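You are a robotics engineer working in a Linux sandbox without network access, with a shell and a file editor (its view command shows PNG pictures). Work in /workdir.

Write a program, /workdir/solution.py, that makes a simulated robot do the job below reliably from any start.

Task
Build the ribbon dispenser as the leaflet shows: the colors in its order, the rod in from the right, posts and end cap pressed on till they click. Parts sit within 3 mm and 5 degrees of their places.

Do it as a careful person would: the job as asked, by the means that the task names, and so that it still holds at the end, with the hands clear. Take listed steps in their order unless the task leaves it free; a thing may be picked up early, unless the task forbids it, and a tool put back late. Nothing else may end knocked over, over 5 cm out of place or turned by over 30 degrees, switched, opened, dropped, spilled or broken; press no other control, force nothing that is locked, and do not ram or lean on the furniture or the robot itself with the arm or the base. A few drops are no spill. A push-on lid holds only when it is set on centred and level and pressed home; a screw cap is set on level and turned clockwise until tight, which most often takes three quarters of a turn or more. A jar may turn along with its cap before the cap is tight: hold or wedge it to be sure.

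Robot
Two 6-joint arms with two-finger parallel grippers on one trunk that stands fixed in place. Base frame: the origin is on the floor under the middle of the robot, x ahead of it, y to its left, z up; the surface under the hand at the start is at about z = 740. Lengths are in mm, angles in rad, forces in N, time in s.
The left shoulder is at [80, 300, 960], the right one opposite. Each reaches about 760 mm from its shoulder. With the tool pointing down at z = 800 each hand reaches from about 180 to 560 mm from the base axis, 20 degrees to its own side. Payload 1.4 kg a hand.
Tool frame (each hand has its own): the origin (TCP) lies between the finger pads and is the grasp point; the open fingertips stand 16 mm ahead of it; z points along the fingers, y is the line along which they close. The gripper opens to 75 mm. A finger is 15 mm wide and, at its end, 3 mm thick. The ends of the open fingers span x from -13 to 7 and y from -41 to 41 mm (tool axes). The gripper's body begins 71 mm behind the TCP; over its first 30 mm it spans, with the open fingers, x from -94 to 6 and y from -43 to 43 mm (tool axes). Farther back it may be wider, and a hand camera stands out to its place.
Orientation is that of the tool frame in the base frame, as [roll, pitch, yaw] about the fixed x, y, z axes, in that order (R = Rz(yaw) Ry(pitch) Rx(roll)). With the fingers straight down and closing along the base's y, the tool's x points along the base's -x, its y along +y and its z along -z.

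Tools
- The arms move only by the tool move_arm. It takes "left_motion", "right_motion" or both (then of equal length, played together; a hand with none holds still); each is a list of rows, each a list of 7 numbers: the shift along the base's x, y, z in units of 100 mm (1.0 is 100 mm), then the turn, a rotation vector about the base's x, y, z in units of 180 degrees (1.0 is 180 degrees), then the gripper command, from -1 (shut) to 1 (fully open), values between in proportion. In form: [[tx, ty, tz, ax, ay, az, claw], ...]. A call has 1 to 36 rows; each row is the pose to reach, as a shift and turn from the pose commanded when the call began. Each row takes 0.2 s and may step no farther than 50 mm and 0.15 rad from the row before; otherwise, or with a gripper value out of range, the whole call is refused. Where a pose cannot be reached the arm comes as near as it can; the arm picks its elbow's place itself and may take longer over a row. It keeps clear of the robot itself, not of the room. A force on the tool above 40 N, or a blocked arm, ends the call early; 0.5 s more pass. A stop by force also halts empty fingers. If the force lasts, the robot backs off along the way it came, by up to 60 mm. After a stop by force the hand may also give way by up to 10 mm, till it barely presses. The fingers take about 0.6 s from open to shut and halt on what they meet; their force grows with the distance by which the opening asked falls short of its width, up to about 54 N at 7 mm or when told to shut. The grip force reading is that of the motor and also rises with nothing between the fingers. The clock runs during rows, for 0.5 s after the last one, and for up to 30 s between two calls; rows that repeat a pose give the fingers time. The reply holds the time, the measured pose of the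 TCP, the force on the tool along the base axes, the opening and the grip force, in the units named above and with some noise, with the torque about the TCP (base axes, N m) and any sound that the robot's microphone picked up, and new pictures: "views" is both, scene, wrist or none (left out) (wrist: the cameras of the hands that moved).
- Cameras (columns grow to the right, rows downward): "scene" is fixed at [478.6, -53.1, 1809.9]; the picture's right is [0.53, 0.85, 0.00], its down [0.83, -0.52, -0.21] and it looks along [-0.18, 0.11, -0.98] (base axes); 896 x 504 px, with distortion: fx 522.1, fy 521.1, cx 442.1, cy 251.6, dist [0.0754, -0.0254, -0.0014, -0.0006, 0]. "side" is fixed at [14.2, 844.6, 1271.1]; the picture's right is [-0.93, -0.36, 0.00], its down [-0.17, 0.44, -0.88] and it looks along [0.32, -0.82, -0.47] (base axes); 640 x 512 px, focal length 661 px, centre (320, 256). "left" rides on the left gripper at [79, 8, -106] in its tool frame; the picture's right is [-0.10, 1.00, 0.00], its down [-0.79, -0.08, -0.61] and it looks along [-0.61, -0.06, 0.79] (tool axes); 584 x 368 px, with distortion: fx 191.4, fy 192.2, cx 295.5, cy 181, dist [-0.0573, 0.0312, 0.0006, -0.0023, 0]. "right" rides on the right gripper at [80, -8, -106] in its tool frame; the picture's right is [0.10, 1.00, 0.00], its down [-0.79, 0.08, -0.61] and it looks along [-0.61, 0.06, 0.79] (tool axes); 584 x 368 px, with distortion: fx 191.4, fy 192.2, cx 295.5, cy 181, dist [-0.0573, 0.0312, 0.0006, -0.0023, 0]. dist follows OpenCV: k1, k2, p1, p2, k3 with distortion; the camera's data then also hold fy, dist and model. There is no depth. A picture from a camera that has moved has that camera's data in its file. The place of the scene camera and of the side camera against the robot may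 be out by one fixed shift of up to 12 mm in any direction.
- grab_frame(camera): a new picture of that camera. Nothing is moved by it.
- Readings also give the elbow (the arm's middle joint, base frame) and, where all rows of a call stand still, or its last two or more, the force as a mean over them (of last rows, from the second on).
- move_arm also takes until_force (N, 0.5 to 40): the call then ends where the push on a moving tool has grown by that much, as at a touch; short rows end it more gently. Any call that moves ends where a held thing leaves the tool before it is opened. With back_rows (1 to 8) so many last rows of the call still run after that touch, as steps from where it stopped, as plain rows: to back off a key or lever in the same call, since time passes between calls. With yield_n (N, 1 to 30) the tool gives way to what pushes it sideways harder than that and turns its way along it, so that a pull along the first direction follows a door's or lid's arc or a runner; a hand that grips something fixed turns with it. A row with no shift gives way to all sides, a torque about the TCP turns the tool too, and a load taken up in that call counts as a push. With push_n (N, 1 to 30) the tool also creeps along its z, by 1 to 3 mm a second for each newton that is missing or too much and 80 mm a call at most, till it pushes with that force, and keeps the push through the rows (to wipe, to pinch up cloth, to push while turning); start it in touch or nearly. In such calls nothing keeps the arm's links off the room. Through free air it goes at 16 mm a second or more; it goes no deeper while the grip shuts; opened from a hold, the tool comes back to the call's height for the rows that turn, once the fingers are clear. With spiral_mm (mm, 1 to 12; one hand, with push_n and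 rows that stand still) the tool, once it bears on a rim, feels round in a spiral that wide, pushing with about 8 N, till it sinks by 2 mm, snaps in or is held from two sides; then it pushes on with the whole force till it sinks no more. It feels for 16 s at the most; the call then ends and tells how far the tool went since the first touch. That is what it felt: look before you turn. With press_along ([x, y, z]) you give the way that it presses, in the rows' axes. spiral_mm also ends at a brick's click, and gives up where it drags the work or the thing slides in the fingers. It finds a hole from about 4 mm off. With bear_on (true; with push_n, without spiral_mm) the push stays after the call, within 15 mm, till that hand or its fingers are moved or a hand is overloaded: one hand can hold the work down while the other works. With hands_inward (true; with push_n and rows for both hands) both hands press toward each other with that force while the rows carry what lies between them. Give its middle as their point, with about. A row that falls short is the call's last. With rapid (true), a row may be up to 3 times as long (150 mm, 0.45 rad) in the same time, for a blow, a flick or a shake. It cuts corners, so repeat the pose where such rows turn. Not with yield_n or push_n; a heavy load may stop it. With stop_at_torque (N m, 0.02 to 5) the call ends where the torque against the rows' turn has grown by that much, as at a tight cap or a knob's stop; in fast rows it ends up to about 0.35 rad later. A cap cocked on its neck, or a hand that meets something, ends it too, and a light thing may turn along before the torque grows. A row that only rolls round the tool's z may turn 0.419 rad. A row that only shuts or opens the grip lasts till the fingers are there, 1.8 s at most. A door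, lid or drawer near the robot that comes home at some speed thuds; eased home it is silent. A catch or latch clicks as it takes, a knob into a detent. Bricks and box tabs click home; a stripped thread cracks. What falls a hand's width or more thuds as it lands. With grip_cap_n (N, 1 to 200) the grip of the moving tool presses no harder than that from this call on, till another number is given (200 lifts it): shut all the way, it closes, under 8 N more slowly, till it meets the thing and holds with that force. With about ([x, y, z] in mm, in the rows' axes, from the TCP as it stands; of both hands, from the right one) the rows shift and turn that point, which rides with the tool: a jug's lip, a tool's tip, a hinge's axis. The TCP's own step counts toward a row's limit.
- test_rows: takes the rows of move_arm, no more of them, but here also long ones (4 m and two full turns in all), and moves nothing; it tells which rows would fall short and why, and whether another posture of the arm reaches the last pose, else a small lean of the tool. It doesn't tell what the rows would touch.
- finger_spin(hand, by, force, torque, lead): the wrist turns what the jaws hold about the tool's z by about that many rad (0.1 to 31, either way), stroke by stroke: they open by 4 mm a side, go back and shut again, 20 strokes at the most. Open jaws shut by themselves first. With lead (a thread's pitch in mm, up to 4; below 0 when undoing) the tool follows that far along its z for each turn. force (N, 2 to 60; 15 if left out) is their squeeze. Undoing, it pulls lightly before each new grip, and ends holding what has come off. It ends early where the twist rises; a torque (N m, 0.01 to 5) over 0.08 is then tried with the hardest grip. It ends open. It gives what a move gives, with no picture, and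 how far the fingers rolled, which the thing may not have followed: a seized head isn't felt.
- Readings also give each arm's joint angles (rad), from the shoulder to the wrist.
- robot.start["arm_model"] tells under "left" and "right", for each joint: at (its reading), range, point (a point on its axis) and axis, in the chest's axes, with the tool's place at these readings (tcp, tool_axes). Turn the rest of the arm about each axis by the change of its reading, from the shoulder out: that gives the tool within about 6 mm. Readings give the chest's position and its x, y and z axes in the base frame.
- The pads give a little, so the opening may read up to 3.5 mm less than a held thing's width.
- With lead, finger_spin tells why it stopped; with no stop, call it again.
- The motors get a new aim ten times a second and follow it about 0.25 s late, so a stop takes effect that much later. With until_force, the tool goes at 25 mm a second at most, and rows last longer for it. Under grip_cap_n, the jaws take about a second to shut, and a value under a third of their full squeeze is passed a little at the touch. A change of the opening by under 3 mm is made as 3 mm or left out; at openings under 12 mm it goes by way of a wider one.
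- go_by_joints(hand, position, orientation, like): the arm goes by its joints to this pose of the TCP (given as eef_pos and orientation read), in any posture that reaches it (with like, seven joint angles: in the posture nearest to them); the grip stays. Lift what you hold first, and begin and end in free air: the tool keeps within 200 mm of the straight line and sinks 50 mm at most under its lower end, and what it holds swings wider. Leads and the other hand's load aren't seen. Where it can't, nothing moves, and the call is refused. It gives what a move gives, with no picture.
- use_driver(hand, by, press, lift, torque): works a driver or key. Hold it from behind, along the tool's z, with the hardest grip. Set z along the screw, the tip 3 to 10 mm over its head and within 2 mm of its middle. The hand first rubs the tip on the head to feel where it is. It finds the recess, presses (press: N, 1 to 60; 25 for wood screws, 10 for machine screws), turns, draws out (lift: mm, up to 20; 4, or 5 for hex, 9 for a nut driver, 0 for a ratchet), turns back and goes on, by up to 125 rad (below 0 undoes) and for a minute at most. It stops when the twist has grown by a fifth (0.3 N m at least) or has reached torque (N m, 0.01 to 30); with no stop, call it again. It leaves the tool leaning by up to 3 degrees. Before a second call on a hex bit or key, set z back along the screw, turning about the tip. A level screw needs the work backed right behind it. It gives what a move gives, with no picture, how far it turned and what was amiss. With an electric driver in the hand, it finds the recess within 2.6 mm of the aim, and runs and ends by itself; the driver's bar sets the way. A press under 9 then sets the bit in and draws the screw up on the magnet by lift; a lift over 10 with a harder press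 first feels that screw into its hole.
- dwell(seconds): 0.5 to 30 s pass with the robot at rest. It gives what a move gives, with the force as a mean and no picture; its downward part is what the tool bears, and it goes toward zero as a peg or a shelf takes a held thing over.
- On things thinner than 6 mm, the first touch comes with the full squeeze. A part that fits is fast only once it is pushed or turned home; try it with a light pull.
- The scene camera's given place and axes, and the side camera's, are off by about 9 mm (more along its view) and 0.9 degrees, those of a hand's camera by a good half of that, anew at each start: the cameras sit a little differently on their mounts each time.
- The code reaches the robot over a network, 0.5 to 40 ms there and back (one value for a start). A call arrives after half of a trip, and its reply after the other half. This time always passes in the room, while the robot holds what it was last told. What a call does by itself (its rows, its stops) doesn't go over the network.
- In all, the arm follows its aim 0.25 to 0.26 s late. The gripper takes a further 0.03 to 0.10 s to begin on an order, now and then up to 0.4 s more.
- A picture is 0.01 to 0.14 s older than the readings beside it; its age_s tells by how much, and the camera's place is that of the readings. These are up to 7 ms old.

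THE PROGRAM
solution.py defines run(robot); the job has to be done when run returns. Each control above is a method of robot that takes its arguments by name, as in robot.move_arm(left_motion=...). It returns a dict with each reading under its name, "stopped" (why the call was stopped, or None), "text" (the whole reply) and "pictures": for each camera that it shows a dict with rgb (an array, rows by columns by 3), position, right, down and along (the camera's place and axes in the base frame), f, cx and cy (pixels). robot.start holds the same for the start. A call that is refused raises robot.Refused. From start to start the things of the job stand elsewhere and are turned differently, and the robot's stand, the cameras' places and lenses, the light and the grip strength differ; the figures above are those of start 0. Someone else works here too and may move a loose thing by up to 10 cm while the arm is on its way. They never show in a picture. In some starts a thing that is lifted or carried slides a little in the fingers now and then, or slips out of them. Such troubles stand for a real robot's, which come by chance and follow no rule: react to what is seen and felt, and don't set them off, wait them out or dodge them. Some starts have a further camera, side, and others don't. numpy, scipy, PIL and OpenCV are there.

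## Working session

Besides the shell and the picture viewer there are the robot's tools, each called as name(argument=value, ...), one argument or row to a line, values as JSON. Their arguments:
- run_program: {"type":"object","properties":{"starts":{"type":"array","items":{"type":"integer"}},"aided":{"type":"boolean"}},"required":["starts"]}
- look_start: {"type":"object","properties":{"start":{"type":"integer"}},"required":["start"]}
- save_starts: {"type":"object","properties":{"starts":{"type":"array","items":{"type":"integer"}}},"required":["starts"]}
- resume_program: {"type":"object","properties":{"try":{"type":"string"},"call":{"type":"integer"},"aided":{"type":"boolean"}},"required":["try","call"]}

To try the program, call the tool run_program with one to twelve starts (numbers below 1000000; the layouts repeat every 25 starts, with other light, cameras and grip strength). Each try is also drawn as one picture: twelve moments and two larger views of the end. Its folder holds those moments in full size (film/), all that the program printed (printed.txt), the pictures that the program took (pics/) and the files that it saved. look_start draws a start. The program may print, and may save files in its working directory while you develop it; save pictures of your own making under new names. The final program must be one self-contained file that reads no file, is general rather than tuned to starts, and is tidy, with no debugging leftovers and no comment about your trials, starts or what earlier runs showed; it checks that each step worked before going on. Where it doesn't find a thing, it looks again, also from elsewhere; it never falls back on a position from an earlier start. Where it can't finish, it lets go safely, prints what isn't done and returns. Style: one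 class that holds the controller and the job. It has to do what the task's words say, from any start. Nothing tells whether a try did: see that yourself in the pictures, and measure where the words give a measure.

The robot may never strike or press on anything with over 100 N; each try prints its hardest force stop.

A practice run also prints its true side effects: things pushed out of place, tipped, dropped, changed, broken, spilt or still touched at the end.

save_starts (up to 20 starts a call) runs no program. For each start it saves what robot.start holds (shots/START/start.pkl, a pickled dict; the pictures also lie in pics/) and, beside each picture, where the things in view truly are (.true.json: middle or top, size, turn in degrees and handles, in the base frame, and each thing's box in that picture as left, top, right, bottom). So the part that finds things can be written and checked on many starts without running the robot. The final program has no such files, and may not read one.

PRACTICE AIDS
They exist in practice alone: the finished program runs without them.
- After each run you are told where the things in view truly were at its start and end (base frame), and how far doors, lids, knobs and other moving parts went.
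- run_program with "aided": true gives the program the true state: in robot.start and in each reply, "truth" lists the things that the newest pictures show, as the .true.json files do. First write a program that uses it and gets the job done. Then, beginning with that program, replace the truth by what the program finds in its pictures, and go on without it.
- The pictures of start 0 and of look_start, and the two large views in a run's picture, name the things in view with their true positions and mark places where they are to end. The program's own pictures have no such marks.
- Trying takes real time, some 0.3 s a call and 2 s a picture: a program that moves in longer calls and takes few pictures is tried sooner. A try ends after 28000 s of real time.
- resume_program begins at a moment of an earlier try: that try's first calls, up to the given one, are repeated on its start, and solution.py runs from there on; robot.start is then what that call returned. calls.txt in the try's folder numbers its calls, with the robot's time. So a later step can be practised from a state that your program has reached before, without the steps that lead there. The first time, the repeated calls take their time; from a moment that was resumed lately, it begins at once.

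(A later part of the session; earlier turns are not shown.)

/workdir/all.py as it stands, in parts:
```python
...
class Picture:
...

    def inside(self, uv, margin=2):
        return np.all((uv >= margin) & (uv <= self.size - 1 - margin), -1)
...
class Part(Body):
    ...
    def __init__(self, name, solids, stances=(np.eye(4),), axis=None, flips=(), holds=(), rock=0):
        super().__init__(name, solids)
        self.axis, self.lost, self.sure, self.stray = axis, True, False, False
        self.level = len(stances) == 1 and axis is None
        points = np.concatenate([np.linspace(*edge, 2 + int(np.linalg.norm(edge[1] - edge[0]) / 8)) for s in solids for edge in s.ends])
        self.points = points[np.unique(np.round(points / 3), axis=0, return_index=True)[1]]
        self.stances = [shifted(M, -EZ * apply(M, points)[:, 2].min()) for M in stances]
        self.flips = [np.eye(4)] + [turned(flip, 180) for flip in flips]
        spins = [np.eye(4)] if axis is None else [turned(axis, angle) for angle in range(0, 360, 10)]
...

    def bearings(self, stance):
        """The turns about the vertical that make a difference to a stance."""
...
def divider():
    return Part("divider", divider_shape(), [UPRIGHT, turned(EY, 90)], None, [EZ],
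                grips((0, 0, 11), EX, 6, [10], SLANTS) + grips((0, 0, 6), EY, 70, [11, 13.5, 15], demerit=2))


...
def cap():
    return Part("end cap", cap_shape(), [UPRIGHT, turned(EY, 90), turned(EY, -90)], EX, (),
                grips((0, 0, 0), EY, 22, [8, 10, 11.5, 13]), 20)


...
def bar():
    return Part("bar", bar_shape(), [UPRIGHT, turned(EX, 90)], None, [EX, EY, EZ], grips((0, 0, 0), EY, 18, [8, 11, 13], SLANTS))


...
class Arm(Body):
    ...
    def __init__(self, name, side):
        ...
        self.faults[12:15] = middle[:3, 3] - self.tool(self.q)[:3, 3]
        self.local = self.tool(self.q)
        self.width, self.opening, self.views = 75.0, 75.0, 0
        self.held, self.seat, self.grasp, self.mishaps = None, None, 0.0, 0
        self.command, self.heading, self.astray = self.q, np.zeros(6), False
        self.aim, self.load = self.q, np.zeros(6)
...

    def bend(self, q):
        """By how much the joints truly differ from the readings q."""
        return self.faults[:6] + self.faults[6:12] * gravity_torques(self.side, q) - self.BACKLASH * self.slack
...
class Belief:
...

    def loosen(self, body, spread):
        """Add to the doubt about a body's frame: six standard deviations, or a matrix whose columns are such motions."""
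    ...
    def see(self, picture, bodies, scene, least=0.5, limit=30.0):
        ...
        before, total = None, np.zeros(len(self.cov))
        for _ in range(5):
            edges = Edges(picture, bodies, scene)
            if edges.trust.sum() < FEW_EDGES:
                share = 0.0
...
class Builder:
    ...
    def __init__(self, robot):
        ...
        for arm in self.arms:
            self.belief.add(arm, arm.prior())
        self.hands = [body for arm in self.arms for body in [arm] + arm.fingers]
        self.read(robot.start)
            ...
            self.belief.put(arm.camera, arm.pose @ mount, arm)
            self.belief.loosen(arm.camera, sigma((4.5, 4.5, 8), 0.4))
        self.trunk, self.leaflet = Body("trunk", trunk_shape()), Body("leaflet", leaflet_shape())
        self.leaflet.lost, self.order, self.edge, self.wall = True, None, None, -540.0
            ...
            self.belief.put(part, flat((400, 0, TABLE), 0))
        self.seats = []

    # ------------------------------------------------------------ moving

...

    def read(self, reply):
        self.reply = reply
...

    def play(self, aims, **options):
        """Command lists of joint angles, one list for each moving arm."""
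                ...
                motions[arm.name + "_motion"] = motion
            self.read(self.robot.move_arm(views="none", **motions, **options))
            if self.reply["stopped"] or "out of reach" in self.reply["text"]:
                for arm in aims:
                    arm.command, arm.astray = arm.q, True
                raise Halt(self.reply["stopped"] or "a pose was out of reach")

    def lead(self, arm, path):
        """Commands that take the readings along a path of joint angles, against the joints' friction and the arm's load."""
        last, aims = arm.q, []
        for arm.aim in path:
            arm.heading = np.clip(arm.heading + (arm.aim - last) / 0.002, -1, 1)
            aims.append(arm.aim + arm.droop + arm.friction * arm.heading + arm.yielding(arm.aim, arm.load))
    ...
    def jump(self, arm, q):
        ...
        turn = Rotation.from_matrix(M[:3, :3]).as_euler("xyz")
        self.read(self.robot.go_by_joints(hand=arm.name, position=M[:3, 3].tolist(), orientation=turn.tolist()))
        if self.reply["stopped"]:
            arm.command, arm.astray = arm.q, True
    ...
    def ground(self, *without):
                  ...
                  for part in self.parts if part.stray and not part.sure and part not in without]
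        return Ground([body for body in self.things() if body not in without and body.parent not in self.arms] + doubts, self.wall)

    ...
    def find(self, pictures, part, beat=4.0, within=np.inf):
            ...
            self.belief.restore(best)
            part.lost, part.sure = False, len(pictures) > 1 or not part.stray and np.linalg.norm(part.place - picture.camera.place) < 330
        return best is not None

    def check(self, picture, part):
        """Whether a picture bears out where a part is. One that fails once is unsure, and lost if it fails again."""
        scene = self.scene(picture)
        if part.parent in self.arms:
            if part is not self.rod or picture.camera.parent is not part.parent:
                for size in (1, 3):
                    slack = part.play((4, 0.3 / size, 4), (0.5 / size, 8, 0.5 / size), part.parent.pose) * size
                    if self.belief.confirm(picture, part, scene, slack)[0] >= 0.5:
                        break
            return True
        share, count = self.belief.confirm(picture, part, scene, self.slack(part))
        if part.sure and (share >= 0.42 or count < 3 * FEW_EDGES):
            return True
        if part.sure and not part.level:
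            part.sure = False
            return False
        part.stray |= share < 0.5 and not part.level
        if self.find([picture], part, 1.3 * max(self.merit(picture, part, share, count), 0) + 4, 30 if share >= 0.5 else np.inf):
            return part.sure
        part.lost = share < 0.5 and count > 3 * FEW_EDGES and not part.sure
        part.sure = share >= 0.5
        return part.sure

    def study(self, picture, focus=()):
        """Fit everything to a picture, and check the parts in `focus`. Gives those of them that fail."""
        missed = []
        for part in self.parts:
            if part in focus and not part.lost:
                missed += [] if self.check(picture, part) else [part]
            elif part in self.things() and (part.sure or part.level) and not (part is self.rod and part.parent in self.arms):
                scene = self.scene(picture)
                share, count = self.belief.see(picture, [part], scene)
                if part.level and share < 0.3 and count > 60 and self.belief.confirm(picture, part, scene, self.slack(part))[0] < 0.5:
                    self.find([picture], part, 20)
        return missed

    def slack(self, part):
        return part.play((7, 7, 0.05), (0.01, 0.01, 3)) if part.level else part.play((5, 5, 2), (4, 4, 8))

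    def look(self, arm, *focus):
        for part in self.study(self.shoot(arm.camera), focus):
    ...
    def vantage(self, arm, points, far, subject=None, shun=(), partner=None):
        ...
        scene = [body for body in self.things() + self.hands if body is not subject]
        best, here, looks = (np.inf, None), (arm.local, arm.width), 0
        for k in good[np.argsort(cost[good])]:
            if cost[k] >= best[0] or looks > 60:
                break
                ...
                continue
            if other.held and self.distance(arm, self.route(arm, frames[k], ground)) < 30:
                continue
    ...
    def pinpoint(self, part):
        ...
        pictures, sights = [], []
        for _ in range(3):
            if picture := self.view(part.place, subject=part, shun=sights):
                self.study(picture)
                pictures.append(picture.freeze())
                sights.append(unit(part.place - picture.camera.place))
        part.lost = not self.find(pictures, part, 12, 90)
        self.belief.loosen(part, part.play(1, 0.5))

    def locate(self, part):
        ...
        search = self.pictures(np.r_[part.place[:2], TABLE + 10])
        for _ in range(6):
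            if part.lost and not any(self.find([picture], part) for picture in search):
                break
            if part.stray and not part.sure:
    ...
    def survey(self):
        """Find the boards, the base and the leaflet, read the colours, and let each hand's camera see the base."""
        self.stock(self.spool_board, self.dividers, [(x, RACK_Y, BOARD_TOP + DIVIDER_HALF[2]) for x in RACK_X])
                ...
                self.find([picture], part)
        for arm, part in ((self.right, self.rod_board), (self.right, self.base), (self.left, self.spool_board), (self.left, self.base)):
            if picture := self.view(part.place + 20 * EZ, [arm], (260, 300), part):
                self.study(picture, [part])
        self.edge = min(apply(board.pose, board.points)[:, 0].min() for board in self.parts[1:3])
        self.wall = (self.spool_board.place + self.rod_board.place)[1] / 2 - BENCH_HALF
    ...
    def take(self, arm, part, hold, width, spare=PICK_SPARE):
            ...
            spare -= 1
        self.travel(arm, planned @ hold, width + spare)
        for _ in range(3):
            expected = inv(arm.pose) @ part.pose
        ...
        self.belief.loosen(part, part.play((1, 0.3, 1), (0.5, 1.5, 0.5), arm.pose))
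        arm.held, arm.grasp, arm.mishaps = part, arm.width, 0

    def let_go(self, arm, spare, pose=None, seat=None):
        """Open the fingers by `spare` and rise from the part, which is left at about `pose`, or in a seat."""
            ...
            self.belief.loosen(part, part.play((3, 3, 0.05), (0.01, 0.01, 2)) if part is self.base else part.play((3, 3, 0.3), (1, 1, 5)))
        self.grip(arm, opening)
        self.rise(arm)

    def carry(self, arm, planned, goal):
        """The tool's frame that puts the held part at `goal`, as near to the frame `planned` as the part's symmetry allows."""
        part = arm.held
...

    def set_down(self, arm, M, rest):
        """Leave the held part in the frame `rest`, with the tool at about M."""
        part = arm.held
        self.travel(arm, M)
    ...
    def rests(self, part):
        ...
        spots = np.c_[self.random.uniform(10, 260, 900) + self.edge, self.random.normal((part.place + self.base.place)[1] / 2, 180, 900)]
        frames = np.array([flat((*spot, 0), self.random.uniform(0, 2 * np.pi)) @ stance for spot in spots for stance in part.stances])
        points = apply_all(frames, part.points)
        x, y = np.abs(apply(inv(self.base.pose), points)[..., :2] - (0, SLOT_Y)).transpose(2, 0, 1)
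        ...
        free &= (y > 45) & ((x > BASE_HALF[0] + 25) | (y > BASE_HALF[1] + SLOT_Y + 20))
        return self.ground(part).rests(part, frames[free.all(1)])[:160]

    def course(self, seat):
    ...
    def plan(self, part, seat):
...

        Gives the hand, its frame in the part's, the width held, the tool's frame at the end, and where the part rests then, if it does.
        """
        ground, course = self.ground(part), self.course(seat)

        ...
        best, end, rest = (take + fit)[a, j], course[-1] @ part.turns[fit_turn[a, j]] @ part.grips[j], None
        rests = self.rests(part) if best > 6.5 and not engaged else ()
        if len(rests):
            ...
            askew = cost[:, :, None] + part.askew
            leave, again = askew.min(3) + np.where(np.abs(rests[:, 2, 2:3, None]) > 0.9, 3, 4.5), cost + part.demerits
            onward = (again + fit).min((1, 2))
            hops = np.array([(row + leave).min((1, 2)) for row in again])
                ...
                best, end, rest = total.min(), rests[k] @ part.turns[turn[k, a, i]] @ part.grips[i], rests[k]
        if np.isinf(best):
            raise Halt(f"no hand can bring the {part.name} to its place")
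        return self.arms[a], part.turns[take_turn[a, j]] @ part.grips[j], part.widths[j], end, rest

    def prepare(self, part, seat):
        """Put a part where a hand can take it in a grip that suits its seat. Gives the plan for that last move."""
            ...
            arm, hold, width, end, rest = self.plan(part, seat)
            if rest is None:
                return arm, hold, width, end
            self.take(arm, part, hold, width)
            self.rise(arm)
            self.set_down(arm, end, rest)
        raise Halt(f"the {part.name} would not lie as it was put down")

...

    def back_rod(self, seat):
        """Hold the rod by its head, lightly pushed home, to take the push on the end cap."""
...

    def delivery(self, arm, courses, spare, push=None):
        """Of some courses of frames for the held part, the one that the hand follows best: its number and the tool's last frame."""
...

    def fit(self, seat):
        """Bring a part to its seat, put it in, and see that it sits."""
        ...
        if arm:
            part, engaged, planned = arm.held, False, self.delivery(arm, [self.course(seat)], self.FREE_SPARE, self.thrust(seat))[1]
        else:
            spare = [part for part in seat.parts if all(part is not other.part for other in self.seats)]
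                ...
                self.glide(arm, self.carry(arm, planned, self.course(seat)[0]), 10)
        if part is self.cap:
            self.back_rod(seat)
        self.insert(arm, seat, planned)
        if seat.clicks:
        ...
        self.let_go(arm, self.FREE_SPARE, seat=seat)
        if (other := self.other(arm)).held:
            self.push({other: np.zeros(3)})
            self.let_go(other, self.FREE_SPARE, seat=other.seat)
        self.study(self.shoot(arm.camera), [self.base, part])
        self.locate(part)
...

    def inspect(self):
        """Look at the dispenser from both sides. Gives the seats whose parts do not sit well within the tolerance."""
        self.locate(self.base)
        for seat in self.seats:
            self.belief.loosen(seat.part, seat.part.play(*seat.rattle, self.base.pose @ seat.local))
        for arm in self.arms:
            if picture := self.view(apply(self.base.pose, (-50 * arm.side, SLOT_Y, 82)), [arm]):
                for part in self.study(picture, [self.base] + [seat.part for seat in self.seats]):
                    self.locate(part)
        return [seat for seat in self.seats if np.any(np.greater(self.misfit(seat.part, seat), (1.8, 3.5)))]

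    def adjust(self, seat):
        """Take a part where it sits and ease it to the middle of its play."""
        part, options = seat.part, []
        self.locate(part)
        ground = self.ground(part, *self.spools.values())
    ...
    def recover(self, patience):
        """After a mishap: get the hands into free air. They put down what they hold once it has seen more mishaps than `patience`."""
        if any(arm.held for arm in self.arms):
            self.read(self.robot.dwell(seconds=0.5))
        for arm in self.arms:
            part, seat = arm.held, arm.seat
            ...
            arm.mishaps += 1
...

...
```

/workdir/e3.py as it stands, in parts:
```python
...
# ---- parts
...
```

View /workdir/start0/pics/000_scene.png

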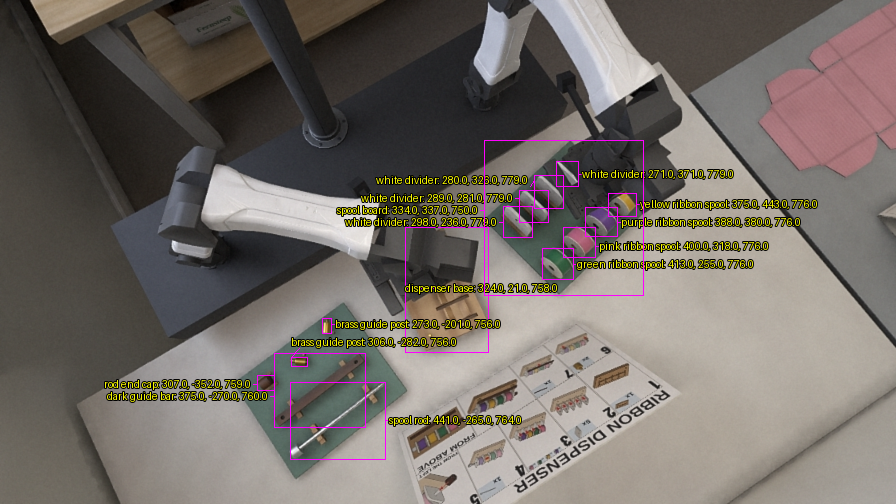

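```bash
cd /workdir && cat > /tmp/e.py <<'E'
from ed import *
# --- belief: usual faults, oddness, forgetting
sub('d_belief','''        self.local = self.tool(self.q)
        self.width, self.opening, self.views = 75.0, 75.0, 0
''','''        self.local = self.tool(self.q)
        self.usual, self.spread = self.faults.copy(), self.prior()
        self.width, self.opening, self.views = 75.0, 75.0, 0
''')
sub('d_belief','''    def bend(self, q):
        """By how much the joints''','''    def oddness(self):
        """How unlikely the faults are that the arm is thought to have; about 20 is to be expected."""
        return (self.faults - self.usual) @ np.linalg.solve(self.spread, self.faults - self.usual)

    def bend(self, q):
        """By how much the joints''')
sub('d_belief','''    def loosen(self, body, spread):''','''    def forget(self, arm):
        """Start afresh on an arm's faults and its camera's mount."""
        arm.correct(arm.usual - arm.faults)
        self.cov[arm.state], self.cov[:, arm.state] = 0, 0
        self.cov[arm.state, arm.state], arm.views = arm.spread, 0
        self.loosen(arm.camera, sigma((4.5, 4.5, 8), 0.4))

    def loosen(self, body, spread):''')
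sub('e_control','''            self.belief.add(arm, arm.prior())
''','''            self.belief.add(arm, arm.spread)
''')
sub('e_control','''            self.belief.loosen(arm.camera, sigma((4.5, 4.5, 8), 0.4))
''','''            self.belief.forget(arm)
''')
sub('e_control','''        self.seats = []

''','''        self.seats, self.shunned, self.credible, self.confused = [], [], 65.0, False

''')
sub('c_view','''    def inside(self, uv, margin=2):''','''    def extent(self, part):
        """A measure of how large a part shows."""
        points = apply(part.pose, part.points)
        return np.sum(self.inside(self.project(points)) / np.linalg.norm(points - self.camera.place, axis=1))

    def inside(self, uv, margin=2):''')
# --- calls
sub('e_control','''    def read(self, reply):''','''    def call(self, control, **arguments):
        try:
            self.read(getattr(self.robot, control)(**arguments))
        except self.robot.Refused as refusal:
            self.reply = self.reply | {"stopped": f"{control} was refused: {refusal}"}

    def read(self, reply):''')
sub('e_control','''            self.read(self.robot.move_arm(views="none", **motions, **options))
''','''            self.call("move_arm", views="none", **motions)
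''')
sub('e_control','''    def play(self, aims, **options):''','''    def play(self, aims):''')
sub('e_control','''                raise Halt(self.reply["stopped"] or "a pose was out of reach")
''','''                raise Halt(self.reply["stopped"] or "a pose was out of reach")
            if any(map(self.emptied, self.arms)):
                raise Halt("a part has slipped out of the fingers")

    def emptied(self, arm):
        return arm.held and arm.width < 0.6 * arm.grasp
''')
sub('e_control','''        self.read(self.robot.go_by_joints(hand=arm.name, position=M[:3, 3].tolist(), orientation=turn.tolist()))
''','''        self.call("go_by_joints", hand=arm.name, position=M[:3, 3].tolist(), orientation=turn.tolist())
''')
sub('e_control','''+ doubts, self.wall)''','''+ doubts, self.wall, self.shunned)''')
sub('d_ground','''    A wall stands on the right, at y = `wall`.
''','''    A wall stands on the right, at y = `wall`. The tool frames in `shunned` have led to mishaps.
''')
sub('d_ground','''    def __init__(self, bodies, wall):
        self.wall = wall
''','''    def __init__(self, bodies, wall, shunned):
        self.wall, self.shunned = wall, shunned
''')
sub('d_ground','''            tight = self.clearance(M, *hand, TIGHT)
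''','''            strain += sum(2 * np.exp(-np.sum(((M - bad) / (0.7, 0.7, 0.7, 30)) ** 2, (1, 2))) for bad in self.shunned)
            tight = self.clearance(M, *hand, TIGHT)
''')
# --- looking
between('e_control','    def check(self, picture, part):','    def slack(self, part):','''    def check(self, picture, part):
        """Whether a picture bears out where a part is. One that fails is unsure, and lost if it fails again.

        One that was borne out from elsewhere after failing is trusted from then on, since gloss can hide edges from one side.
        """
        scene = self.scene(picture)
        if part.parent in self.arms:
            if part is not self.rod or picture.camera.parent is not part.parent:
                for size in (1, 3):
                    slack = part.play((4, 0.3 / size, 4), (0.5 / size, 8, 0.5 / size), part.parent.pose) * size
                    if self.belief.confirm(picture, part, scene, slack)[0] >= 0.5:
                        break
            return True
        share, count = self.belief.confirm(picture, part, scene, self.slack(part))
        if part.sure and (share >= 0.42 or count < 3 * FEW_EDGES):
            return True
        if part.sure and not part.level:
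            part.sure, part.doubted = np.linalg.norm(part.place - part.doubted) < 3, part.place
            return part.sure
        part.stray |= share < 0.5 and not part.level
        if self.find([picture], part, 1.3 * max(self.merit(picture, part, share, count), 0) + 4, 30 if share >= 0.5 else np.inf):
            return part.sure
        part.lost = share < 0.5 and count > 3 * FEW_EDGES and not part.sure
        part.sure = share >= (0.25 if part.sure else 0.5)
        return part.sure

    def study(self, picture, focus=()):
        """Fit everything to a picture, what shows largest first, and check the parts in `focus`. Gives those of them that fail."""
        missed = []
        for part in sorted(self.parts, key=lambda part: (not part.level, not part.sure, -picture.extent(part))):
            if part in focus and not part.lost:
                missed += [] if self.check(picture, part) else [part]
            elif part in self.things() and (part.sure or part.level) and not (part is self.rod and part.parent in self.arms):
                scene = self.scene(picture)
                share, count = self.belief.see(picture, [part], scene, 0.65)
                if part.level and share < 0.3 and count > 60 and self.belief.confirm(picture, part, scene, self.slack(part))[0] < 0.5:
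                    self.confused |= self.find([picture], part, 20) and part is not self.base and bool(picture.camera.parent)
        self.confused |= any(arm.oddness() > self.credible for arm in self.arms)
        return missed

''')
sub('c_wparts','''        self.axis, self.lost, self.sure, self.stray = axis, True, False, False
''','''        self.axis, self.lost, self.sure, self.stray, self.doubted = axis, True, False, False, np.zeros(3)
''')
sub('e_control','''        best, here, looks = (np.inf, None), (arm.local, arm.width), 0
        for k in good[np.argsort(cost[good])]:
''','''        best, here, looks, apart = (np.inf, None), (arm.local, arm.width), 0, min(30, self.distance(arm, [arm.q]) - 5)
        for k in good[np.argsort(cost[good])][:400]:
''')
sub('e_control','''self.route(arm, frames[k], ground)) < 30:''','''self.route(arm, frames[k], ground)) < apart:''')
sub('e_control','''        for arm, part in ((self.right, self.rod_board), (self.right, self.base), (self.left, self.spool_board), (self.left, self.base)):
            if picture := self.view(part.place + 20 * EZ, [arm], (260, 300), part):
                self.study(picture, [part])
        self.edge''','''        self.calibrate()

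    def calibrate(self):
        """Let each hand's camera see a board and the base. Where the cameras have come to disagree, what they told is forgotten first."""
        if self.confused:
            self.credible, self.confused = 1.3 * self.credible, False
            for arm in self.arms:
                self.belief.forget(arm)
            for part in self.parts:
                if part.parent is None:
                    self.belief.loosen(part, 1.5 * self.slack(part))
                    part.sure = False
        for arm, part in ((self.right, self.rod_board), (self.right, self.base), (self.left, self.spool_board), (self.left, self.base)):
            if picture := self.view(part.place + 20 * EZ, [arm], (260, 300), part):
                self.study(picture, [part])
        self.edge''')
sub('e_control','''read the colours, and let each hand's camera see the base."""''','''and read the colours."""''')
# --- handling
sub('e_control','''        self.travel(arm, planned @ hold, width + spare)
''','''        self.shunned.append(planned @ hold)
        self.travel(arm, planned @ hold, width + spare)
''')
sub('e_control','''        arm.held, arm.grasp, arm.mishaps = part, arm.width, 0
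''','''        arm.held, arm.grasp, arm.mishaps = part, arm.width, 0
        self.shunned.pop()
''')
sub('e_control','''        self.grip(arm, opening)
        self.rise(arm)
''','''        self.grip(arm, opening)
        if arm.load.any():
            self.relax(arm)
        self.rise(arm)
''')
sub('e_control','''    def set_down(self, arm, M, rest):
        """Leave the held part in the frame `rest`, with the tool at about M."""
''','''    def set_down(self, arm, M, rest, topples=False):
        """Leave the held part in the frame `rest`, with the tool at about M. There it stays, unless it `topples`."""
''')
sub('e_control','''        part.sure = False
        self.look(arm, part)

    def rests(self, part):
        """Some frames in which a part can be left for a while, away from the base and from the rod's way in."""
''','''        part.sure, part.stray = False, topples
        if not topples:
            self.look(arm, part)

    def put_aside(self, arm, topple=False):
        """Leave the held part in an open place: in one of its stances or, if need be, at a slant from which it topples into one."""
        part = arm.held
        self.rise(arm)
        rests = () if topple else self.rests(part, part.stances)
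        if topple := not len(rests) or np.isinf(self.delivery(arm, rests[:, None], self.PICK_SPARE)[0]):
            slants = [frame(R=TOOL_DOWN) @ turned(EX, side) @ turned(EY, lean) @ part.local for side in (-25, 25) for lean in (-30, 0, 30)]
            rests = self.rests(part, [part.grounded(frame(R=M[:3, :3])) for M in slants], 60)
        cost, k, M = self.delivery(arm, rests[:, None], self.PICK_SPARE)
        if np.isinf(cost):
            raise Halt(f"there is no room to put the {part.name} down")
        self.set_down(arm, M, rests[k], topple)

    def delivery(self, arm, courses, spare, push=None):
        """Of some courses of frames for the held part, the one that the hand follows best: its cost, its number and the tool's last frame."""
        part, ground, width = arm.held, self.ground(), round(arm.width)
        tools = np.array(courses)[:, :, None] @ part.turns @ inv(part.local)
        cost = ground.costs(arm, tools.reshape(-1, 4, 4), width, min(width + spare, 75), push).reshape(tools.shape[:3]).mean(1)
        k, turn = np.unravel_index(cost.argmin(), cost.shape)
        return cost.min(), k, tools[k, -1, turn]

    def rests(self, part, stances, room=0):
        """Some frames in which a part can be left for a while, with so much `room`, away from the base and from the rod's way in."""
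        ground = self.ground(part)
''')
sub('e_control','''        frames = np.array([flat((*spot, 0), self.random.uniform(0, 2 * np.pi)) @ stance for spot in spots for stance in part.stances])
''','''        spots = spots[np.abs(spots[:, 1]) < 600]
        frames = np.array([flat((*spot, 0), self.random.uniform(0, 2 * np.pi)) @ stance for spot in spots for stance in stances])
''')
sub('e_control','''        return self.ground(part).rests(part, frames[free.all(1)])[:160]
''','''        return ground.rests(part, frames[free.all(1) & (ground.space(frames[:, :2, 3]) >= room) & (frames[:, 0, 3] >= self.edge + room)])[:160]
''')
sub('c_wparts','''        self.stances = [shifted(M, -EZ * apply(M, points)[:, 2].min()) for M in stances]
''','''        self.stances = [self.grounded(M) for M in stances]
''')
sub('c_wparts','''    def bearings(self, stance):''','''    def grounded(self, M):
        """A frame, shifted up or down until the part's lowest point is at height zero."""
        return shifted(M, -EZ * min(apply(M, solid.points)[:, 2].min() for solid in self.solids))

    def bearings(self, stance):''')
sub('e_control','''        rests = self.rests(part) if''','''        rests = self.rests(part, part.stances) if''')
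sub('e_control','''        Gives the hand, its frame in the part's, the width held, the tool's frame at the end, and where the part rests then, if it does.
''','''        Gives the hand, its frame in the part's, the width held, the tool's frame at the end, and where the part rests then, if it does.
        If the part can be taken but no way leads on from there, the tool's frame is None.
''')
sub('e_control','''        if np.isinf(best):
            raise Halt(f"no hand can bring the {part.name} to its place")
''','''        if np.isinf(best):
            (a, j), end = np.unravel_index(take.argmin(), take.shape), None
        if np.isinf(take[a, j]):
            raise Halt(f"no hand can take the {part.name}")
''')
sub('e_control','''            if rest is None:
                return arm, hold, width, end
            self.take(arm, part, hold, width)
            self.rise(arm)
            self.set_down(arm, end, rest)
''','''            if rest is None and end is not None:
                return arm, hold, width, end
            self.take(arm, part, hold, width)
            self.rise(arm)
            if end is None:
                self.put_aside(arm, part.axis is None)
            else:
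                self.set_down(arm, end, rest)
''')
sub('e_control','''        for _ in range(5):
            self.locate(part)
''','''        for _ in range(6):
            self.locate(part)
''')
# --- grips
sub('c_wparts','''    return Part("divider", divider_shape(), [UPRIGHT, turned(EY, 90)], None, [EZ],
                grips((0, 0, 11), EX, 6, [10], SLANTS) + grips((0, 0, 6), EY, 70, [11, 13.5, 15], demerit=2))
''','''    holds = grips((0, 0, 11), EX, 6, [10], SLANTS) + grips((0, 0, 6), EY, 70, [11, 13.5, 14.8], demerit=2)
    for side in (-1, 1):
        holds += grips((0, 0, 0), side * EZ, 62, [11, 13.5, 14.8], SLANTS, 2.1, EX)
    for way in (EY, -EY, EZ, -EZ):
        holds += grips(way * (10 - np.array(DIVIDER_HALF)), EX, 6, [10], SLANTS, 3, way)
    return Part("divider", divider_shape(), [UPRIGHT, turned(EY, 90)], None, [EZ], holds)
''')
sub('c_wparts','''                grips((0, 0, 0), EY, 22, [8, 10, 11.5, 13]), 20)
''','''                grips((0, 0, 0), EY, 22, [8, 10, 11.5, 13]) + grips((0, 0, 0), EX, 22, [10], [0], 2) + grips((0, 0, 0), -EX, 22, [10], [0], 2), 20)
''')
sub('c_wparts','''    return Part("bar", bar_shape(), [UPRIGHT, turned(EX, 90)], None, [EX, EY, EZ], grips((0, 0, 0), EY, 18, [8, 11, 13], SLANTS))
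''','''    holds = grips((0, 0, 0), EY, 18, [8, 11, 13], SLANTS) + grips((30, 0, 0), EY, 18, [11, 13], SLANTS, 1.5)
    return Part("bar", bar_shape(), [UPRIGHT, turned(EX, 90)], None, [EX, EY, EZ], holds + grips((0, 0, 0), EZ, 9, [11], SLANTS, 2.1, EY))
''')
# --- job
between('f_job','    def delivery(self','    def fit(self, seat):','')
sub('f_job','''            part, engaged, planned = arm.held, False, self.delivery(arm, [self.course(seat)], self.FREE_SPARE, self.thrust(seat))[1]
''','''            part, engaged = arm.held, False
            cost, _, planned = self.delivery(arm, [self.course(seat)], self.FREE_SPARE, self.thrust(seat))
            if np.isinf(cost):
                self.put_aside(arm)
                raise Halt(f"the {part.name} was held awkwardly")
''')
sub('f_job','''        if part is self.cap:
            self.back_rod(seat)
''','''        if part is self.cap:
            self.hold_rod()
''')
between('f_job','    def back_rod(self, seat):','    def fit(self, seat):','''    def hold_rod(self):
        """Hold the rod by its head, lightly pushed home."""
        arm, seat = self.right, next(seat for seat in self.seats if self.rod in seat.parts)
        way = self.base.pose[:3, :3] @ seat.way
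        cost, turn = self.ground(self.rod).holds(arm, self.rod, [self.rod.pose], self.FREE_SPARE + 4, way)
        j = np.argmin(cost + 99 * self.rod.demerits)
        if np.isinf(cost[j]):
            raise Halt("the rod's head is out of reach")
        self.take(arm, self.rod, self.rod.turns[turn[j]] @ self.rod.grips[j], 2 * HEAD_R, self.FREE_SPARE + 4)
        arm.seat = seat
        self.push({arm: 3 * way})

    def leave_rod(self):
        """Let go of the rod with its head against the last divider."""
        arm = self.right
        for force in (4, 1.5):
            self.push({arm: force * self.base.pose[:3, :3] @ arm.seat.way})
        self.let_go(arm, self.FREE_SPARE, seat=arm.seat)

''')
sub('f_job','''        if (other := self.other(arm)).held:
            self.push({other: np.zeros(3)})
            self.let_go(other, self.FREE_SPARE, seat=other.seat)
''','''        if part is self.cap:
            self.leave_rod()
''')
between('f_job','    def inspect(self):','    def adjust(self, seat):','''    def inspect(self):
        """Look at the dispenser from both sides."""
        self.locate(self.base)
        for seat in self.seats:
            self.belief.loosen(seat.part, seat.part.play(*seat.rattle, self.base.pose @ seat.local))
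        for arm in self.arms:
            if picture := self.view(apply(self.base.pose, (-50 * arm.side, SLOT_Y, 82)), [arm]):
                for part in self.study(picture, [self.base] + [seat.part for seat in self.seats]):
                    self.locate(part)

    def play_taken(self, seat):
        """How far a part sits to the right of its seat's middle."""
        return apply(inv(self.base.pose), seat.part.place)[0] - seat.local[0, 3]

''')
sub('f_job','''        """Take a part where it sits and ease it to the middle of its play."""
        part, options = seat.part, []
''','''        """Ease a spool to the middle of its bay, or the rod with its cap back home."""
        part, options = seat.part, []
        if part is self.cap:
            self.hold_rod()
            self.leave_rod()
            return
''')
sub('f_job','''        if any(arm.held for arm in self.arms):
            self.read(self.robot.dwell(seconds=0.5))
        for arm in self.arms:
            part, seat = arm.held, arm.seat
            if part and arm.width < 0.6 * arm.grasp:
''','''        if any(arm.held for arm in self.arms):
            self.call("dwell", seconds=0.5)
        for arm in self.arms:
            part, seat = arm.held, arm.seat
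            if self.emptied(arm):
''')
sub('f_job','''            if arm.held and arm.mishaps > patience:
                self.rise(arm)
                rests = self.rests(arm.held)
                k, M = self.delivery(arm, rests[:, None], self.PICK_SPARE)
                self.set_down(arm, M, rests[k])
''','''            if arm.held and (arm.mishaps > patience or self.confused):
                self.put_aside(arm)
        if self.confused and self.seats:
            self.calibrate()
''')
sub('f_job','''        for _ in range(3):
            loose = self.attempt(self.inspect)
            for seat in loose:
                if seat.part is not self.cap:
                    self.attempt(self.adjust, seat)
            if not loose:
                break
''','''        for _ in range(3):
            self.attempt(self.inspect)
            loose = [seat for seat in self.seats if seat.drop and abs(self.play_taken(seat)) > 2 or seat.part is self.cap and self.play_taken(seat) > 1.5]
            if not loose:
                break
            for seat in loose:
                self.attempt(self.adjust, seat)
''')
E
python3 /tmp/e.py && cat ed.py | head -20 && grep -n "def space" -A5 src/d_ground.py
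```

```text
def sub(f,a,b):
    f='/workdir/'+(f if '.' in f else f'src/{f}.py')
    s=open(f).read(); assert s.count(a)==1,(f,a[:60],s.count(a)); open(f,'w').write(s.replace(a,b))
def between(f,a,b,new):
    f='/workdir/'+(f if '.' in f else f'src/{f}.py')
    s=open(f).read(); assert s.count(a)==1,(f,a,s.count(a)); i=s.index(a); j=s.index(b,i+1) if b else len(s); open(f,'w').write(s[:i]+new+s[j:])
102:    def space(self, spots):
103-        """How far the spots are from anything that stands on the table."""
104-        distance = cv2.distanceTransform((self.maps[0] < TABLE + 2).astype(np.uint8), cv2.DIST_L2, 5)
105-        return distance[tuple((spots - self.CORNER).astype(int).T)]
```

```bash
cd /workdir && cat > /tmp/e.py <<'E'
from ed import *
sub('e_control','''        part, ground, width = arm.held, self.ground(), round(arm.width)
''','''        if not len(courses):
            return np.inf, None, None
        part, ground, width = arm.held, self.ground(), round(arm.width)
''')
sub('e_control','''        rests = () if topple else self.rests(part, part.stances)
        if topple := not len(rests) or np.isinf(self.delivery(arm, rests[:, None], self.PICK_SPARE)[0]):
''','''        rests = self.rests(part, part.stances)
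        if topple := topple or np.isinf(self.delivery(arm, rests[:, None], self.PICK_SPARE)[0]):
''')
between('xlib.py','def refresh(x):','def run(robot):','''def refresh(x):
    for k,v in dict(shunned=[],credible=65.,confused=False).items(): x.__dict__.setdefault(k,v)
    for p in x.parts:
        f={'base':base,'divider':divider,'rod':rod,'end cap':cap,'post':post,'bar':bar,'spool board':lambda:Part('spool board',spool_board_shape()),'rod board':lambda:Part('rod board',rod_board_shape())}.get(p.name) or (lambda:spool(p.name.split()[0]))
        p.__dict__.update({k:v for k,v in vars(f()).items() if k not in('parent','local','state','lost','sure','stray','doubted') or k not in vars(p)})
    x.trunk.solids,x.leaflet.solids=trunk_shape(),leaflet_shape()
    for a in x.arms:
        n=Arm(a.name,a.side);a.__dict__.update({k:v for k,v in vars(n).items() if k not in vars(a) or k=='solids'})
        for f,g in zip(a.fingers,n.fingers): f.solids=g.solids
''')
sub('xlib.py',"'pinpoint fit inspect","'calibrate put_aside pinpoint fit inspect")
sub('xlib.py',"""if r[1]>=FEW_EDGES and 'limit' not in k""","""if r[1]>=FEW_EDGES and 'limit' not in k""")
sub('xlib.py',"""x.shots,'pictures, cpu',time.process_time())""","""x.shots,'pictures, cpu',round(time.process_time()),'odd',[round(a.oddness()) for a in x.arms])""")
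sub('xlib.py',"""    except Exception: say(traceback.format_exc()[-900:]);print(traceback.format_exc()[-150:])""","""    except Halt as e: say('FAILED',e);print('FAILED',e)
    except Exception: say('CRASH',traceback.format_exc()[-1500:]);print(traceback.format_exc()[-150:])""")
E
python3 /tmp/e.py && cat > x7.py <<'E'

# ---- injected drops
DROP=dict(divider=0.5,spool=0.5,rod=0.5,cap=0.4,post=0.3,bar=0.5)
RNG=np.random.default_rng()
_get=Spy.__getattr__
def _getattr(s,name):
    f=_get(s,name)
    if name!='move_arm': return f
    def g(**k):
        job=s.__dict__.pop('armed',None)
        if not job: return f(**k)
        hand,width=job;rows=k[hand+'_motion'];i=int(RNG.integers(min(2,len(rows)-1),len(rows)))
        rows=[list(r) for r in rows[:i+3]];rows+=[list(rows[-1])]*max(0,i+3-len(rows))
        for r in rows[i:]: r[6]=min((width+8)/37.5-1,1)
        f(**{**k,hand+'_motion':rows[:36]});r=f(views='none',**{hand+'_motion':[[0]*6+[-1]]*2})
        say('INJECTED at',np.round(r[hand+'_eef_pos']),'row',i,'width',r[hand+'_grip_width']);return dict(r,stopped='injected drop')
    return g
Spy.__getattr__=_getattr
_follow=X.follow
def follow(s,arm,path,free=True):
    part=arm.held;who=sys._getframe(1).f_code.co_name
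    if part and not part.level and not arm.seat and not getattr(part,'tested',0) and (who=='travel' or who=='glide' and RNG.random()<0.15):
        part.tested=1
        if RNG.random()<DROP[part.name.split()[-1]]: s.robot.armed=(arm.name,arm.width);s.victim=part
    _follow(s,arm,path,free)
X.follow=follow
_attempt=X.attempt
def attempt(s,step,*a):
    try: return _attempt(s,step,*a)
    except Halt as e:
        if step.__name__!='g' or not a or not isinstance(a[-1],Seat): raise
        seat=a[-1];bad=[p for p in s.parts if p.stray or p.lost] or [p for p in seat.parts if all(p is not t.part for t in s.seats)][:1]
        say('GAVE UP',seat.name,e,[(p.name,p.place.round()) for p in bad]);print('GAVE UP',seat.name,e)
        for arm in s.arms:
            if arm.held: s.let_go(arm,10)
        for p in bad: p.stray=False;p.sure=True
        if len(a)==1: seat.part=next((p for p in bad if p in seat.parts),seat.parts[0])
        if seat.name in('divider','rod'): 
            for t in s.seats[5 if seat.name=='divider' else 10:11]: t.part=t.part or t.parts[0]
X.attempt=attempt
X.inspect=lambda s:None
X.play_taken=lambda s,seat:0
E
cat > t29.py <<'E'
"""replay the survey pictures of a run with the current study()"""
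from off import *
for run in sys.argv[1:]:
    x,p,f,t=snap(run,2);out=[]
    for n in range(2,6):
        y,p,f,t=snap(run,n)
        for a,b in zip(x.arms,y.arms): x.belief.moved(a,b.q);a.set_width(b.width)
        p.camera=next(a.camera for a in x.arms if a.name==p.camera.name);p.hands=x.hands
        if n>2: x.belief.see(p,p.camera.parent.fingers,x.scene(p))
        x.study(p,[x.parts[y.parts.index(q)] for q in f])
        out.append([round(a.oddness()) for a in x.arms]+[x.confused])
    print(run,out,[b.place[:2].round().tolist() for b in x.parts[:3]],[q['centre'][:2] for q in t if 'b' in q['name'][-5:] and 'bar' not in q['name']])
E
python3 t29.py 021_start17 021_start4 021_start8 021_start1; python3 - <<'E'
from off import *
import glob
for run,call in (('021_start8',167),('021_start1',83)):
    x=load(f'runs/{run}/state{max(int(f[-8:-4]) for f in glob.glob(f"runs/{run}/state*")):04d}.pkl')
    y=snap(run,len(glob.glob(f'runs/{run}/snap*')))[0]
    x=y;d=[p for p in x.dividers if p.stray][0]
    t=[q for q in snap(run,len(glob.glob(f'runs/{run}/snap*')))[3] if 'divider' in q['name']]
    d.sure=True;d.lost=False;seat=next(s for s in x.seats if not s.part)
    print(run,d.place)
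    for k in range(5):
        t0=time.time();arm,hold,w,end,rest=x.plan(d,seat);print('  ',arm.name,nm(d.pose@hold),w,end is not None and nm(end),rest is not None and (rest[:3,3].round(),rest[:3,0].round(1)),round(time.time()-t0,1))
        if rest is None: break
        x.belief.put(d,rest)
E
```

```text
021_start17 [[0, 9, False], [0, 19, False], [10, 15, False], [11, 12, False]] [[561.0, 11.0], [524.0, 315.0], [558.0, -255.0]] [[563.0, 12.0], [525.0, 316.0]]
021_start4 [[0, 9, False], [0, 9, False], [8, 7, False], [13, 7, False]] [[497.0, 181.0], [427.0, 417.0], [454.0, -146.0]] [[495.0, 178.0], [422.0, 460.0]]
021_start8 [[0, 20, False], [0, 19, False], [6, 14, False], [7, 13, False]] [[362.0, 47.0], [357.0, 383.0], [411.0, -226.0]] [[360.0, 51.0], [355.0, 386.0]]
021_start1 [[0, 16, False], [0, 20, False], [3, 20, False], [4, 20, False]] [[549.0, -13.0], [500.0, 307.0], [556.0, -290.0]] [[548.0, -12.0], [499.0, 308.0]]
021_start8 [576.11 197.26 743.23]
   left <574 195 757|yaw -118 lean -9 side 0> 62 <297 594 757|yaw 20 lean -10 side 0> (array([295., 593., 743.]), array([-0.,  0., -1.])) 0.5
   left <290 605 755|yaw 110 lean -30 side 0> 70 <302 564 784|yaw -15 lean 59 side 0> (array([315., 561., 771.]), array([ 1. , -0.3,  0. ])) 0.3
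   left <314 558 791|yaw 74 lean 10 side 0> 6 <415 -30 805|yaw 1 lean 9 side 0> False 0.0
021_start1 [486.61 225.1  761.31]Traceback (most recent call last):
  File "<stdin>", line 11, in <module>
  File "all.py", line 1836, in plan
    raise Halt(f"no hand can take the {part.name}")
<run_path>.Halt: no hand can take the divider
```

```bash
cd /workdir && head -16 runs/021_start4/log.txt | cut -c1-190; cat > t30.py <<'E'
from off import *
run='021_start1';x=load(f'runs/{run}/state0083.pkl') if os.path.exists(f'runs/{run}/state0083.pkl') else snap(run,20)[0]
d=[p for p in x.dividers if p.stray][0];print(d.place,d.pose[:3,:3].T)
M=frame((488.2,225.2,760.4),squared(np.c_[(-0.24,0,-0.97),np.cross((0.31,-0.95,-0.08),(-0.24,0,-0.97)),(0.31,-0.95,-0.08)]));x.belief.put(d,M);d.sure=True
g=x.ground(d)
for w in (62,70,6):
  for t in d.turns:
    T=M@t@d.grips[d.widths==w];ok=(T[:,2,2]<-.45)&(abs(T[:,2,1])<.55);T=T[ok]
    if len(T): print(w,[(nm(m),round(float(c),1),round(float(r),2)) for m,c,r in sorted(zip(T,g.clearance(T,*hand_points(w,min(75,w+9)),TIGHT),x.left.room(T)),key=lambda o:-o[1])[:3]])
print(apply(inv(x.spool_board.pose),apply(M,grid([0],(-35,35),(-31,31)))))
E
python3 t30.py
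```

```text
2 2s park left
2 2s park right
    v1 s []  
    v1 find1 rod board True [ 462.9 -182.1  740. ] z [-0.0, 0.0, 1.0] x [0.33, -0.94, 0.0] 2.1s [1254, 1039, 0] []
    v1 find1 spool board True [424.5 426.  740. ] z [-0.0, 0.0, 1.0] x [0.06, -1.0, 0.0] 2.2s [1172, 0] []
    v1 find1 base True [500.1 145.1 740. ] z [0.0, -0.0, 1.0] x [-0.2, 0.98, 0.0] 1.0s [1042, 883, 0] []
    v1 find1 post True [ 392.6 -183.7  756. ] z [-0.92, 0.39, -0.0] x [0.0, -0.0, -1.0] 0.6s [19, 18, 16] []
    v1 find1 post True [ 386.4 -116.5  756.1] z [0.53, -0.85, 0.0] x [-0.0, -0.0, -1.0] 0.5s [16, 14, 13] []
  vantage -> (2.9 <427 -225 898|yaw 56 lean 18 side 4>) 0.1s
    v2 find1 rod board False [ 455.8 -159.8  740. ] z [0.0, -0.0, 1.0] x [0.32, -0.95, -0.0] 0.5s [2096, 0] [2532, 30]
    v2 r [rod ] base6 spoo1 rod 8 rod 7 bar8 rod8 end 7 
  vantage -> (3.1 <442 56 833|yaw 77 lean 39 side 3>) 0.0s
    v3 find1 base False [499.1 166.1 740. ] z [0.0, -0.0, 1.0] x [-0.18, 0.98, 0.0] 0.2s [1082, 1029, 0] [1409, 30]
    v3 r [base] base6 base6 spoo7 rod 9 divi6 gree3 pink2 purp2 yell5 
  vantage -> (3.0 <432 400 912|yaw 58 lean 14 side -4>) 0.1s
    v4 find1 spool board True [424.7 453.9 740. ] z [-0.0, 0.0, 1.0] x [0.05, -1.0, 0.0] 1.1s [1795, 0] [1785, 30]
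[486.61 225.1  761.31] [[-0.12 -0.03 -0.99]
 [ 0.93  0.34 -0.13]
 [ 0.35 -0.94 -0.01]]
62 [('<489 224 775|yaw -161 lean 3 side -4>', 1.0, -0.5), ('<486 223 775|yaw -161 lean -6 side -4>', 0.9, -0.47), ('<484 222 774|yaw -161 lean -16 side -4>', 0.7, -0.45)]
70 [('<489 228 771|yaw -70 lean 35 side -13>', -35.9, 0.44), ('<489 227 770|yaw -70 lean 35 side -13>', -37.0, 0.44), ('<490 226 772|yaw -70 lean 25 side -13>', -39.4, 0.38)]
70 [('<491 224 773|yaw 109 lean -15 side 13>', -33.3, 0.16), ('<491 223 772|yaw 109 lean -15 side 13>', -34.5, 0.16), ('<490 226 772|yaw 109 lean -25 side 13>', -34.8, 0.2)]
[[ 65.12 -52.54  30.76]
 [123.52 -32.3   25.93]
 [ 41.62  11.45  14.87]
 [100.02  31.7   10.03]]
```

```bash
cd /workdir && cat > /tmp/e.py <<'E'
from ed import *
sub('c_wparts','''        holds += grips((0, 0, 0), side * EZ, 62, [11, 13.5, 14.8], SLANTS, 2.1, EX)
''','''        holds += grips((0, 0, 0), side * EZ, 62, [11, 13.5, 14.8], SLANTS, 2.1, EX)
        for offset in (-19, 19):
            holds += grips((0, offset, 0), side * EZ, 62, [13.5, 14.8], range(-45, 46, 15), 2.7, EX)
        holds += grips((0, 0, -18), EY, 70, [13.5, 14.8], range(-45, 46, 15), 2.8, side * EX)
''')
sub('e_control','''        if self.find([picture], part, 1.3 * max(self.merit(picture, part, share, count), 0) + 4, 30 if share >= 0.5 else np.inf):
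''','''        beat = (1.12 if part.level else 1.3) * max(self.merit(picture, part, share, count), 0) + 4
        if self.find([picture], part, beat, 30 if share >= 0.5 and not part.level else np.inf):
''')
sub('e_control','''            leave, again = askew.min(3) + np.where(np.abs(rests[:, 2, 2:3, None]) > 0.9, 3, 4.5), cost + part.demerits
''','''            detour = sum(np.linalg.norm(rests[:, :3, 3] - end[:3, 3], axis=1) for end in (part.pose, course[-1])) / 400
            leave = askew.min(3) + (np.where(np.abs(rests[:, 2, 2]) > 0.9, 2.3, 3.8) + detour)[:, None, None]
            again = cost + part.demerits
''')
E
python3 /tmp/e.py; python3 t29.py 021_start17 021_start4; python3 t30.py | head -4; ./mk.sh x7.py
```

```text
021_start17 [[0, 9, False], [0, 20, False], [10, 15, False], [11, 13, False]] [[561.0, 12.0], [524.0, 316.0], [558.0, -255.0]] [[563.0, 12.0], [525.0, 316.0]]
021_start4 [[0, 9, False], [0, 9, False], [8, 7, False], [13, 7, False]] [[497.0, 181.0], [427.0, 417.0], [454.0, -146.0]] [[495.0, 178.0], [422.0, 460.0]]
[486.61 225.1  761.31] [[-0.12 -0.03 -0.99]
 [ 0.93  0.34 -0.13]
 [ 0.35 -0.94 -0.01]]
62 [('<470 217 779|yaw -161 lean -1 side -4>', 5.6, -0.45), ('<470 217 779|yaw 18 lean 1 side 4>', 5.5, 0.37), ('<466 216 778|yaw -161 lean -16 side -4>', 5.3, -0.42)]
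```

```bash
cd /workdir && cat > t31.py <<'E'
from off import *
run='021_start4'
x,p,f,t=snap(run,2)
_see=Belief.see
def see(self,pic,bodies,scene,*a,**k):
    r=_see(self,pic,bodies,scene,*a,**k)
    if 'limit' not in k and r[1]>5 and bodies[0] in x.parts[:3]: print('   see',bodies[0].name,np.round(r,2),bodies[0].place[:2].round())
    return r
Belief.see=see
_find=Builder.find
def find(s,pics,part,*a):
    r=_find(s,pics,part,*a);print('   find',part.name,r,np.round(a),part.place.round());return r
Builder.find=find
for n in range(2,6):
    y,p,f,t=snap(run,n);print(n,[q.name for q in f])
    for a,b in zip(x.arms,y.arms): x.belief.moved(a,b.q);a.set_width(b.width)
    p.camera=next(a.camera for a in x.arms if a.name==p.camera.name);p.hands=x.hands
    if n>2: x.belief.see(p,p.camera.parent.fingers,x.scene(p))
    x.study(p,[x.parts[y.parts.index(q)] for q in f]);overlay(x,p,f'tmp/o{n}.png')
E
python3 t31.py
```

```text
2 ['rod board']
   see rod board [  0.37 290.57] [ 460. -183.]
   see rod board [  0.39 288.24] [ 460. -183.]
   find rod board True [727.  inf] [ 454. -146.  740.]
   see spool board [ 0.34 15.21] [424. 424.]
   see base [ 0.29 77.16] [499. 144.]
   see base [ 0.29 77.16] [499. 144.]
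   see base [ 0.3  76.82] [499. 144.]
   find base True [20] [520. 177. 740.]
3 ['base']
   see rod board [ 0.21 25.  ] [ 457. -148.]
   see base [  0.55 261.93] [508. 178.]
   see base [  0.56 258.27] [507. 177.]
   find base False [1141.   inf] [508. 178. 740.]
   see spool board [ 0.22 55.78] [424. 424.]
4 ['spool board']
   see base [ 0.71 73.35] [503. 180.]
   see spool board [  0.67 146.5 ] [428. 418.]
   see spool board [  0.69 145.5 ] [428. 416.]
   find spool board False [1134.   inf] [428. 418. 740.]
5 ['base']
   see base [  0.71 322.13] [497. 181.]
   see base [  0.69 324.86] [494. 181.]
   see rod board [  0.87 249.12] [ 454. -146.]
   see spool board [ 0.1  35.42] [427. 417.]
```

```bash
cd /workdir && cat >> t31.py <<'E'
    if n==3:
        _sup=Builder.suppose
        def sup(s,pics,part,M,g):
            r=_sup(s,pics,part,M,g);print('      guess',M[:2,3].round(),round(yaw_of(M)/DEG),'->',round(r),part.place[:2].round(),round(yaw_of(part.pose)/DEG));return r
        Builder.suppose=sup
    if n==4: break
E
python3 t31.py | tail -22; rm -f tmp/a.png; python3 mont.py 2 0.55 tmp/a.png tmp/o3.png tmp/o4.png
```

```text
      guess [527. 465.] -9 -> 0 [527. 465.] -9
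      guess [423. 448.] -9 -> 0 [423. 448.] -9
      guess [428. 480.] -9 -> 0 [428. 480.] -9
      guess [428. 480.] 171 -> 0 [428. 480.] 171
      guess [423. 448.] 171 -> 0 [423. 448.] 171
      guess [527. 465.] 171 -> 0 [527. 465.] 171
      guess [522. 432.] 171 -> 0 [522. 432.] 171
      guess [496. 446.] 21 -> 0 [496. 446.] 21
      guess [476. 496.] 21 -> 0 [476. 496.] 21
      guess [380. 401.] 21 -> 0 [380. 401.] 21
      guess [361. 452.] 21 -> 0 [361. 452.] 21
      guess [361. 452.] -159 -> 0 [361. 452.] -159
      guess [380. 401.] -159 -> 0 [380. 401.] -159
      guess [476. 496.] -159 -> 0 [476. 496.] -159
      guess [496. 446.] -159 -> 0 [496. 446.] -159
      guess [369. 551.] 40 -> 0 [369. 551.] 40
      guess [400. 515.] 40 -> 0 [400. 515.] 40
      guess [257. 458.] 40 -> 0 [257. 458.] 40
      guess [288. 421.] 40 -> 0 [288. 421.] 40
      guess [288. 421.] -140 -> 0 [288. 421.] -140
      guess [257. 458.] -140 -> 0 [257. 458.] -140
   find spool board False [1134.   inf] [428. 418. 740.]
```

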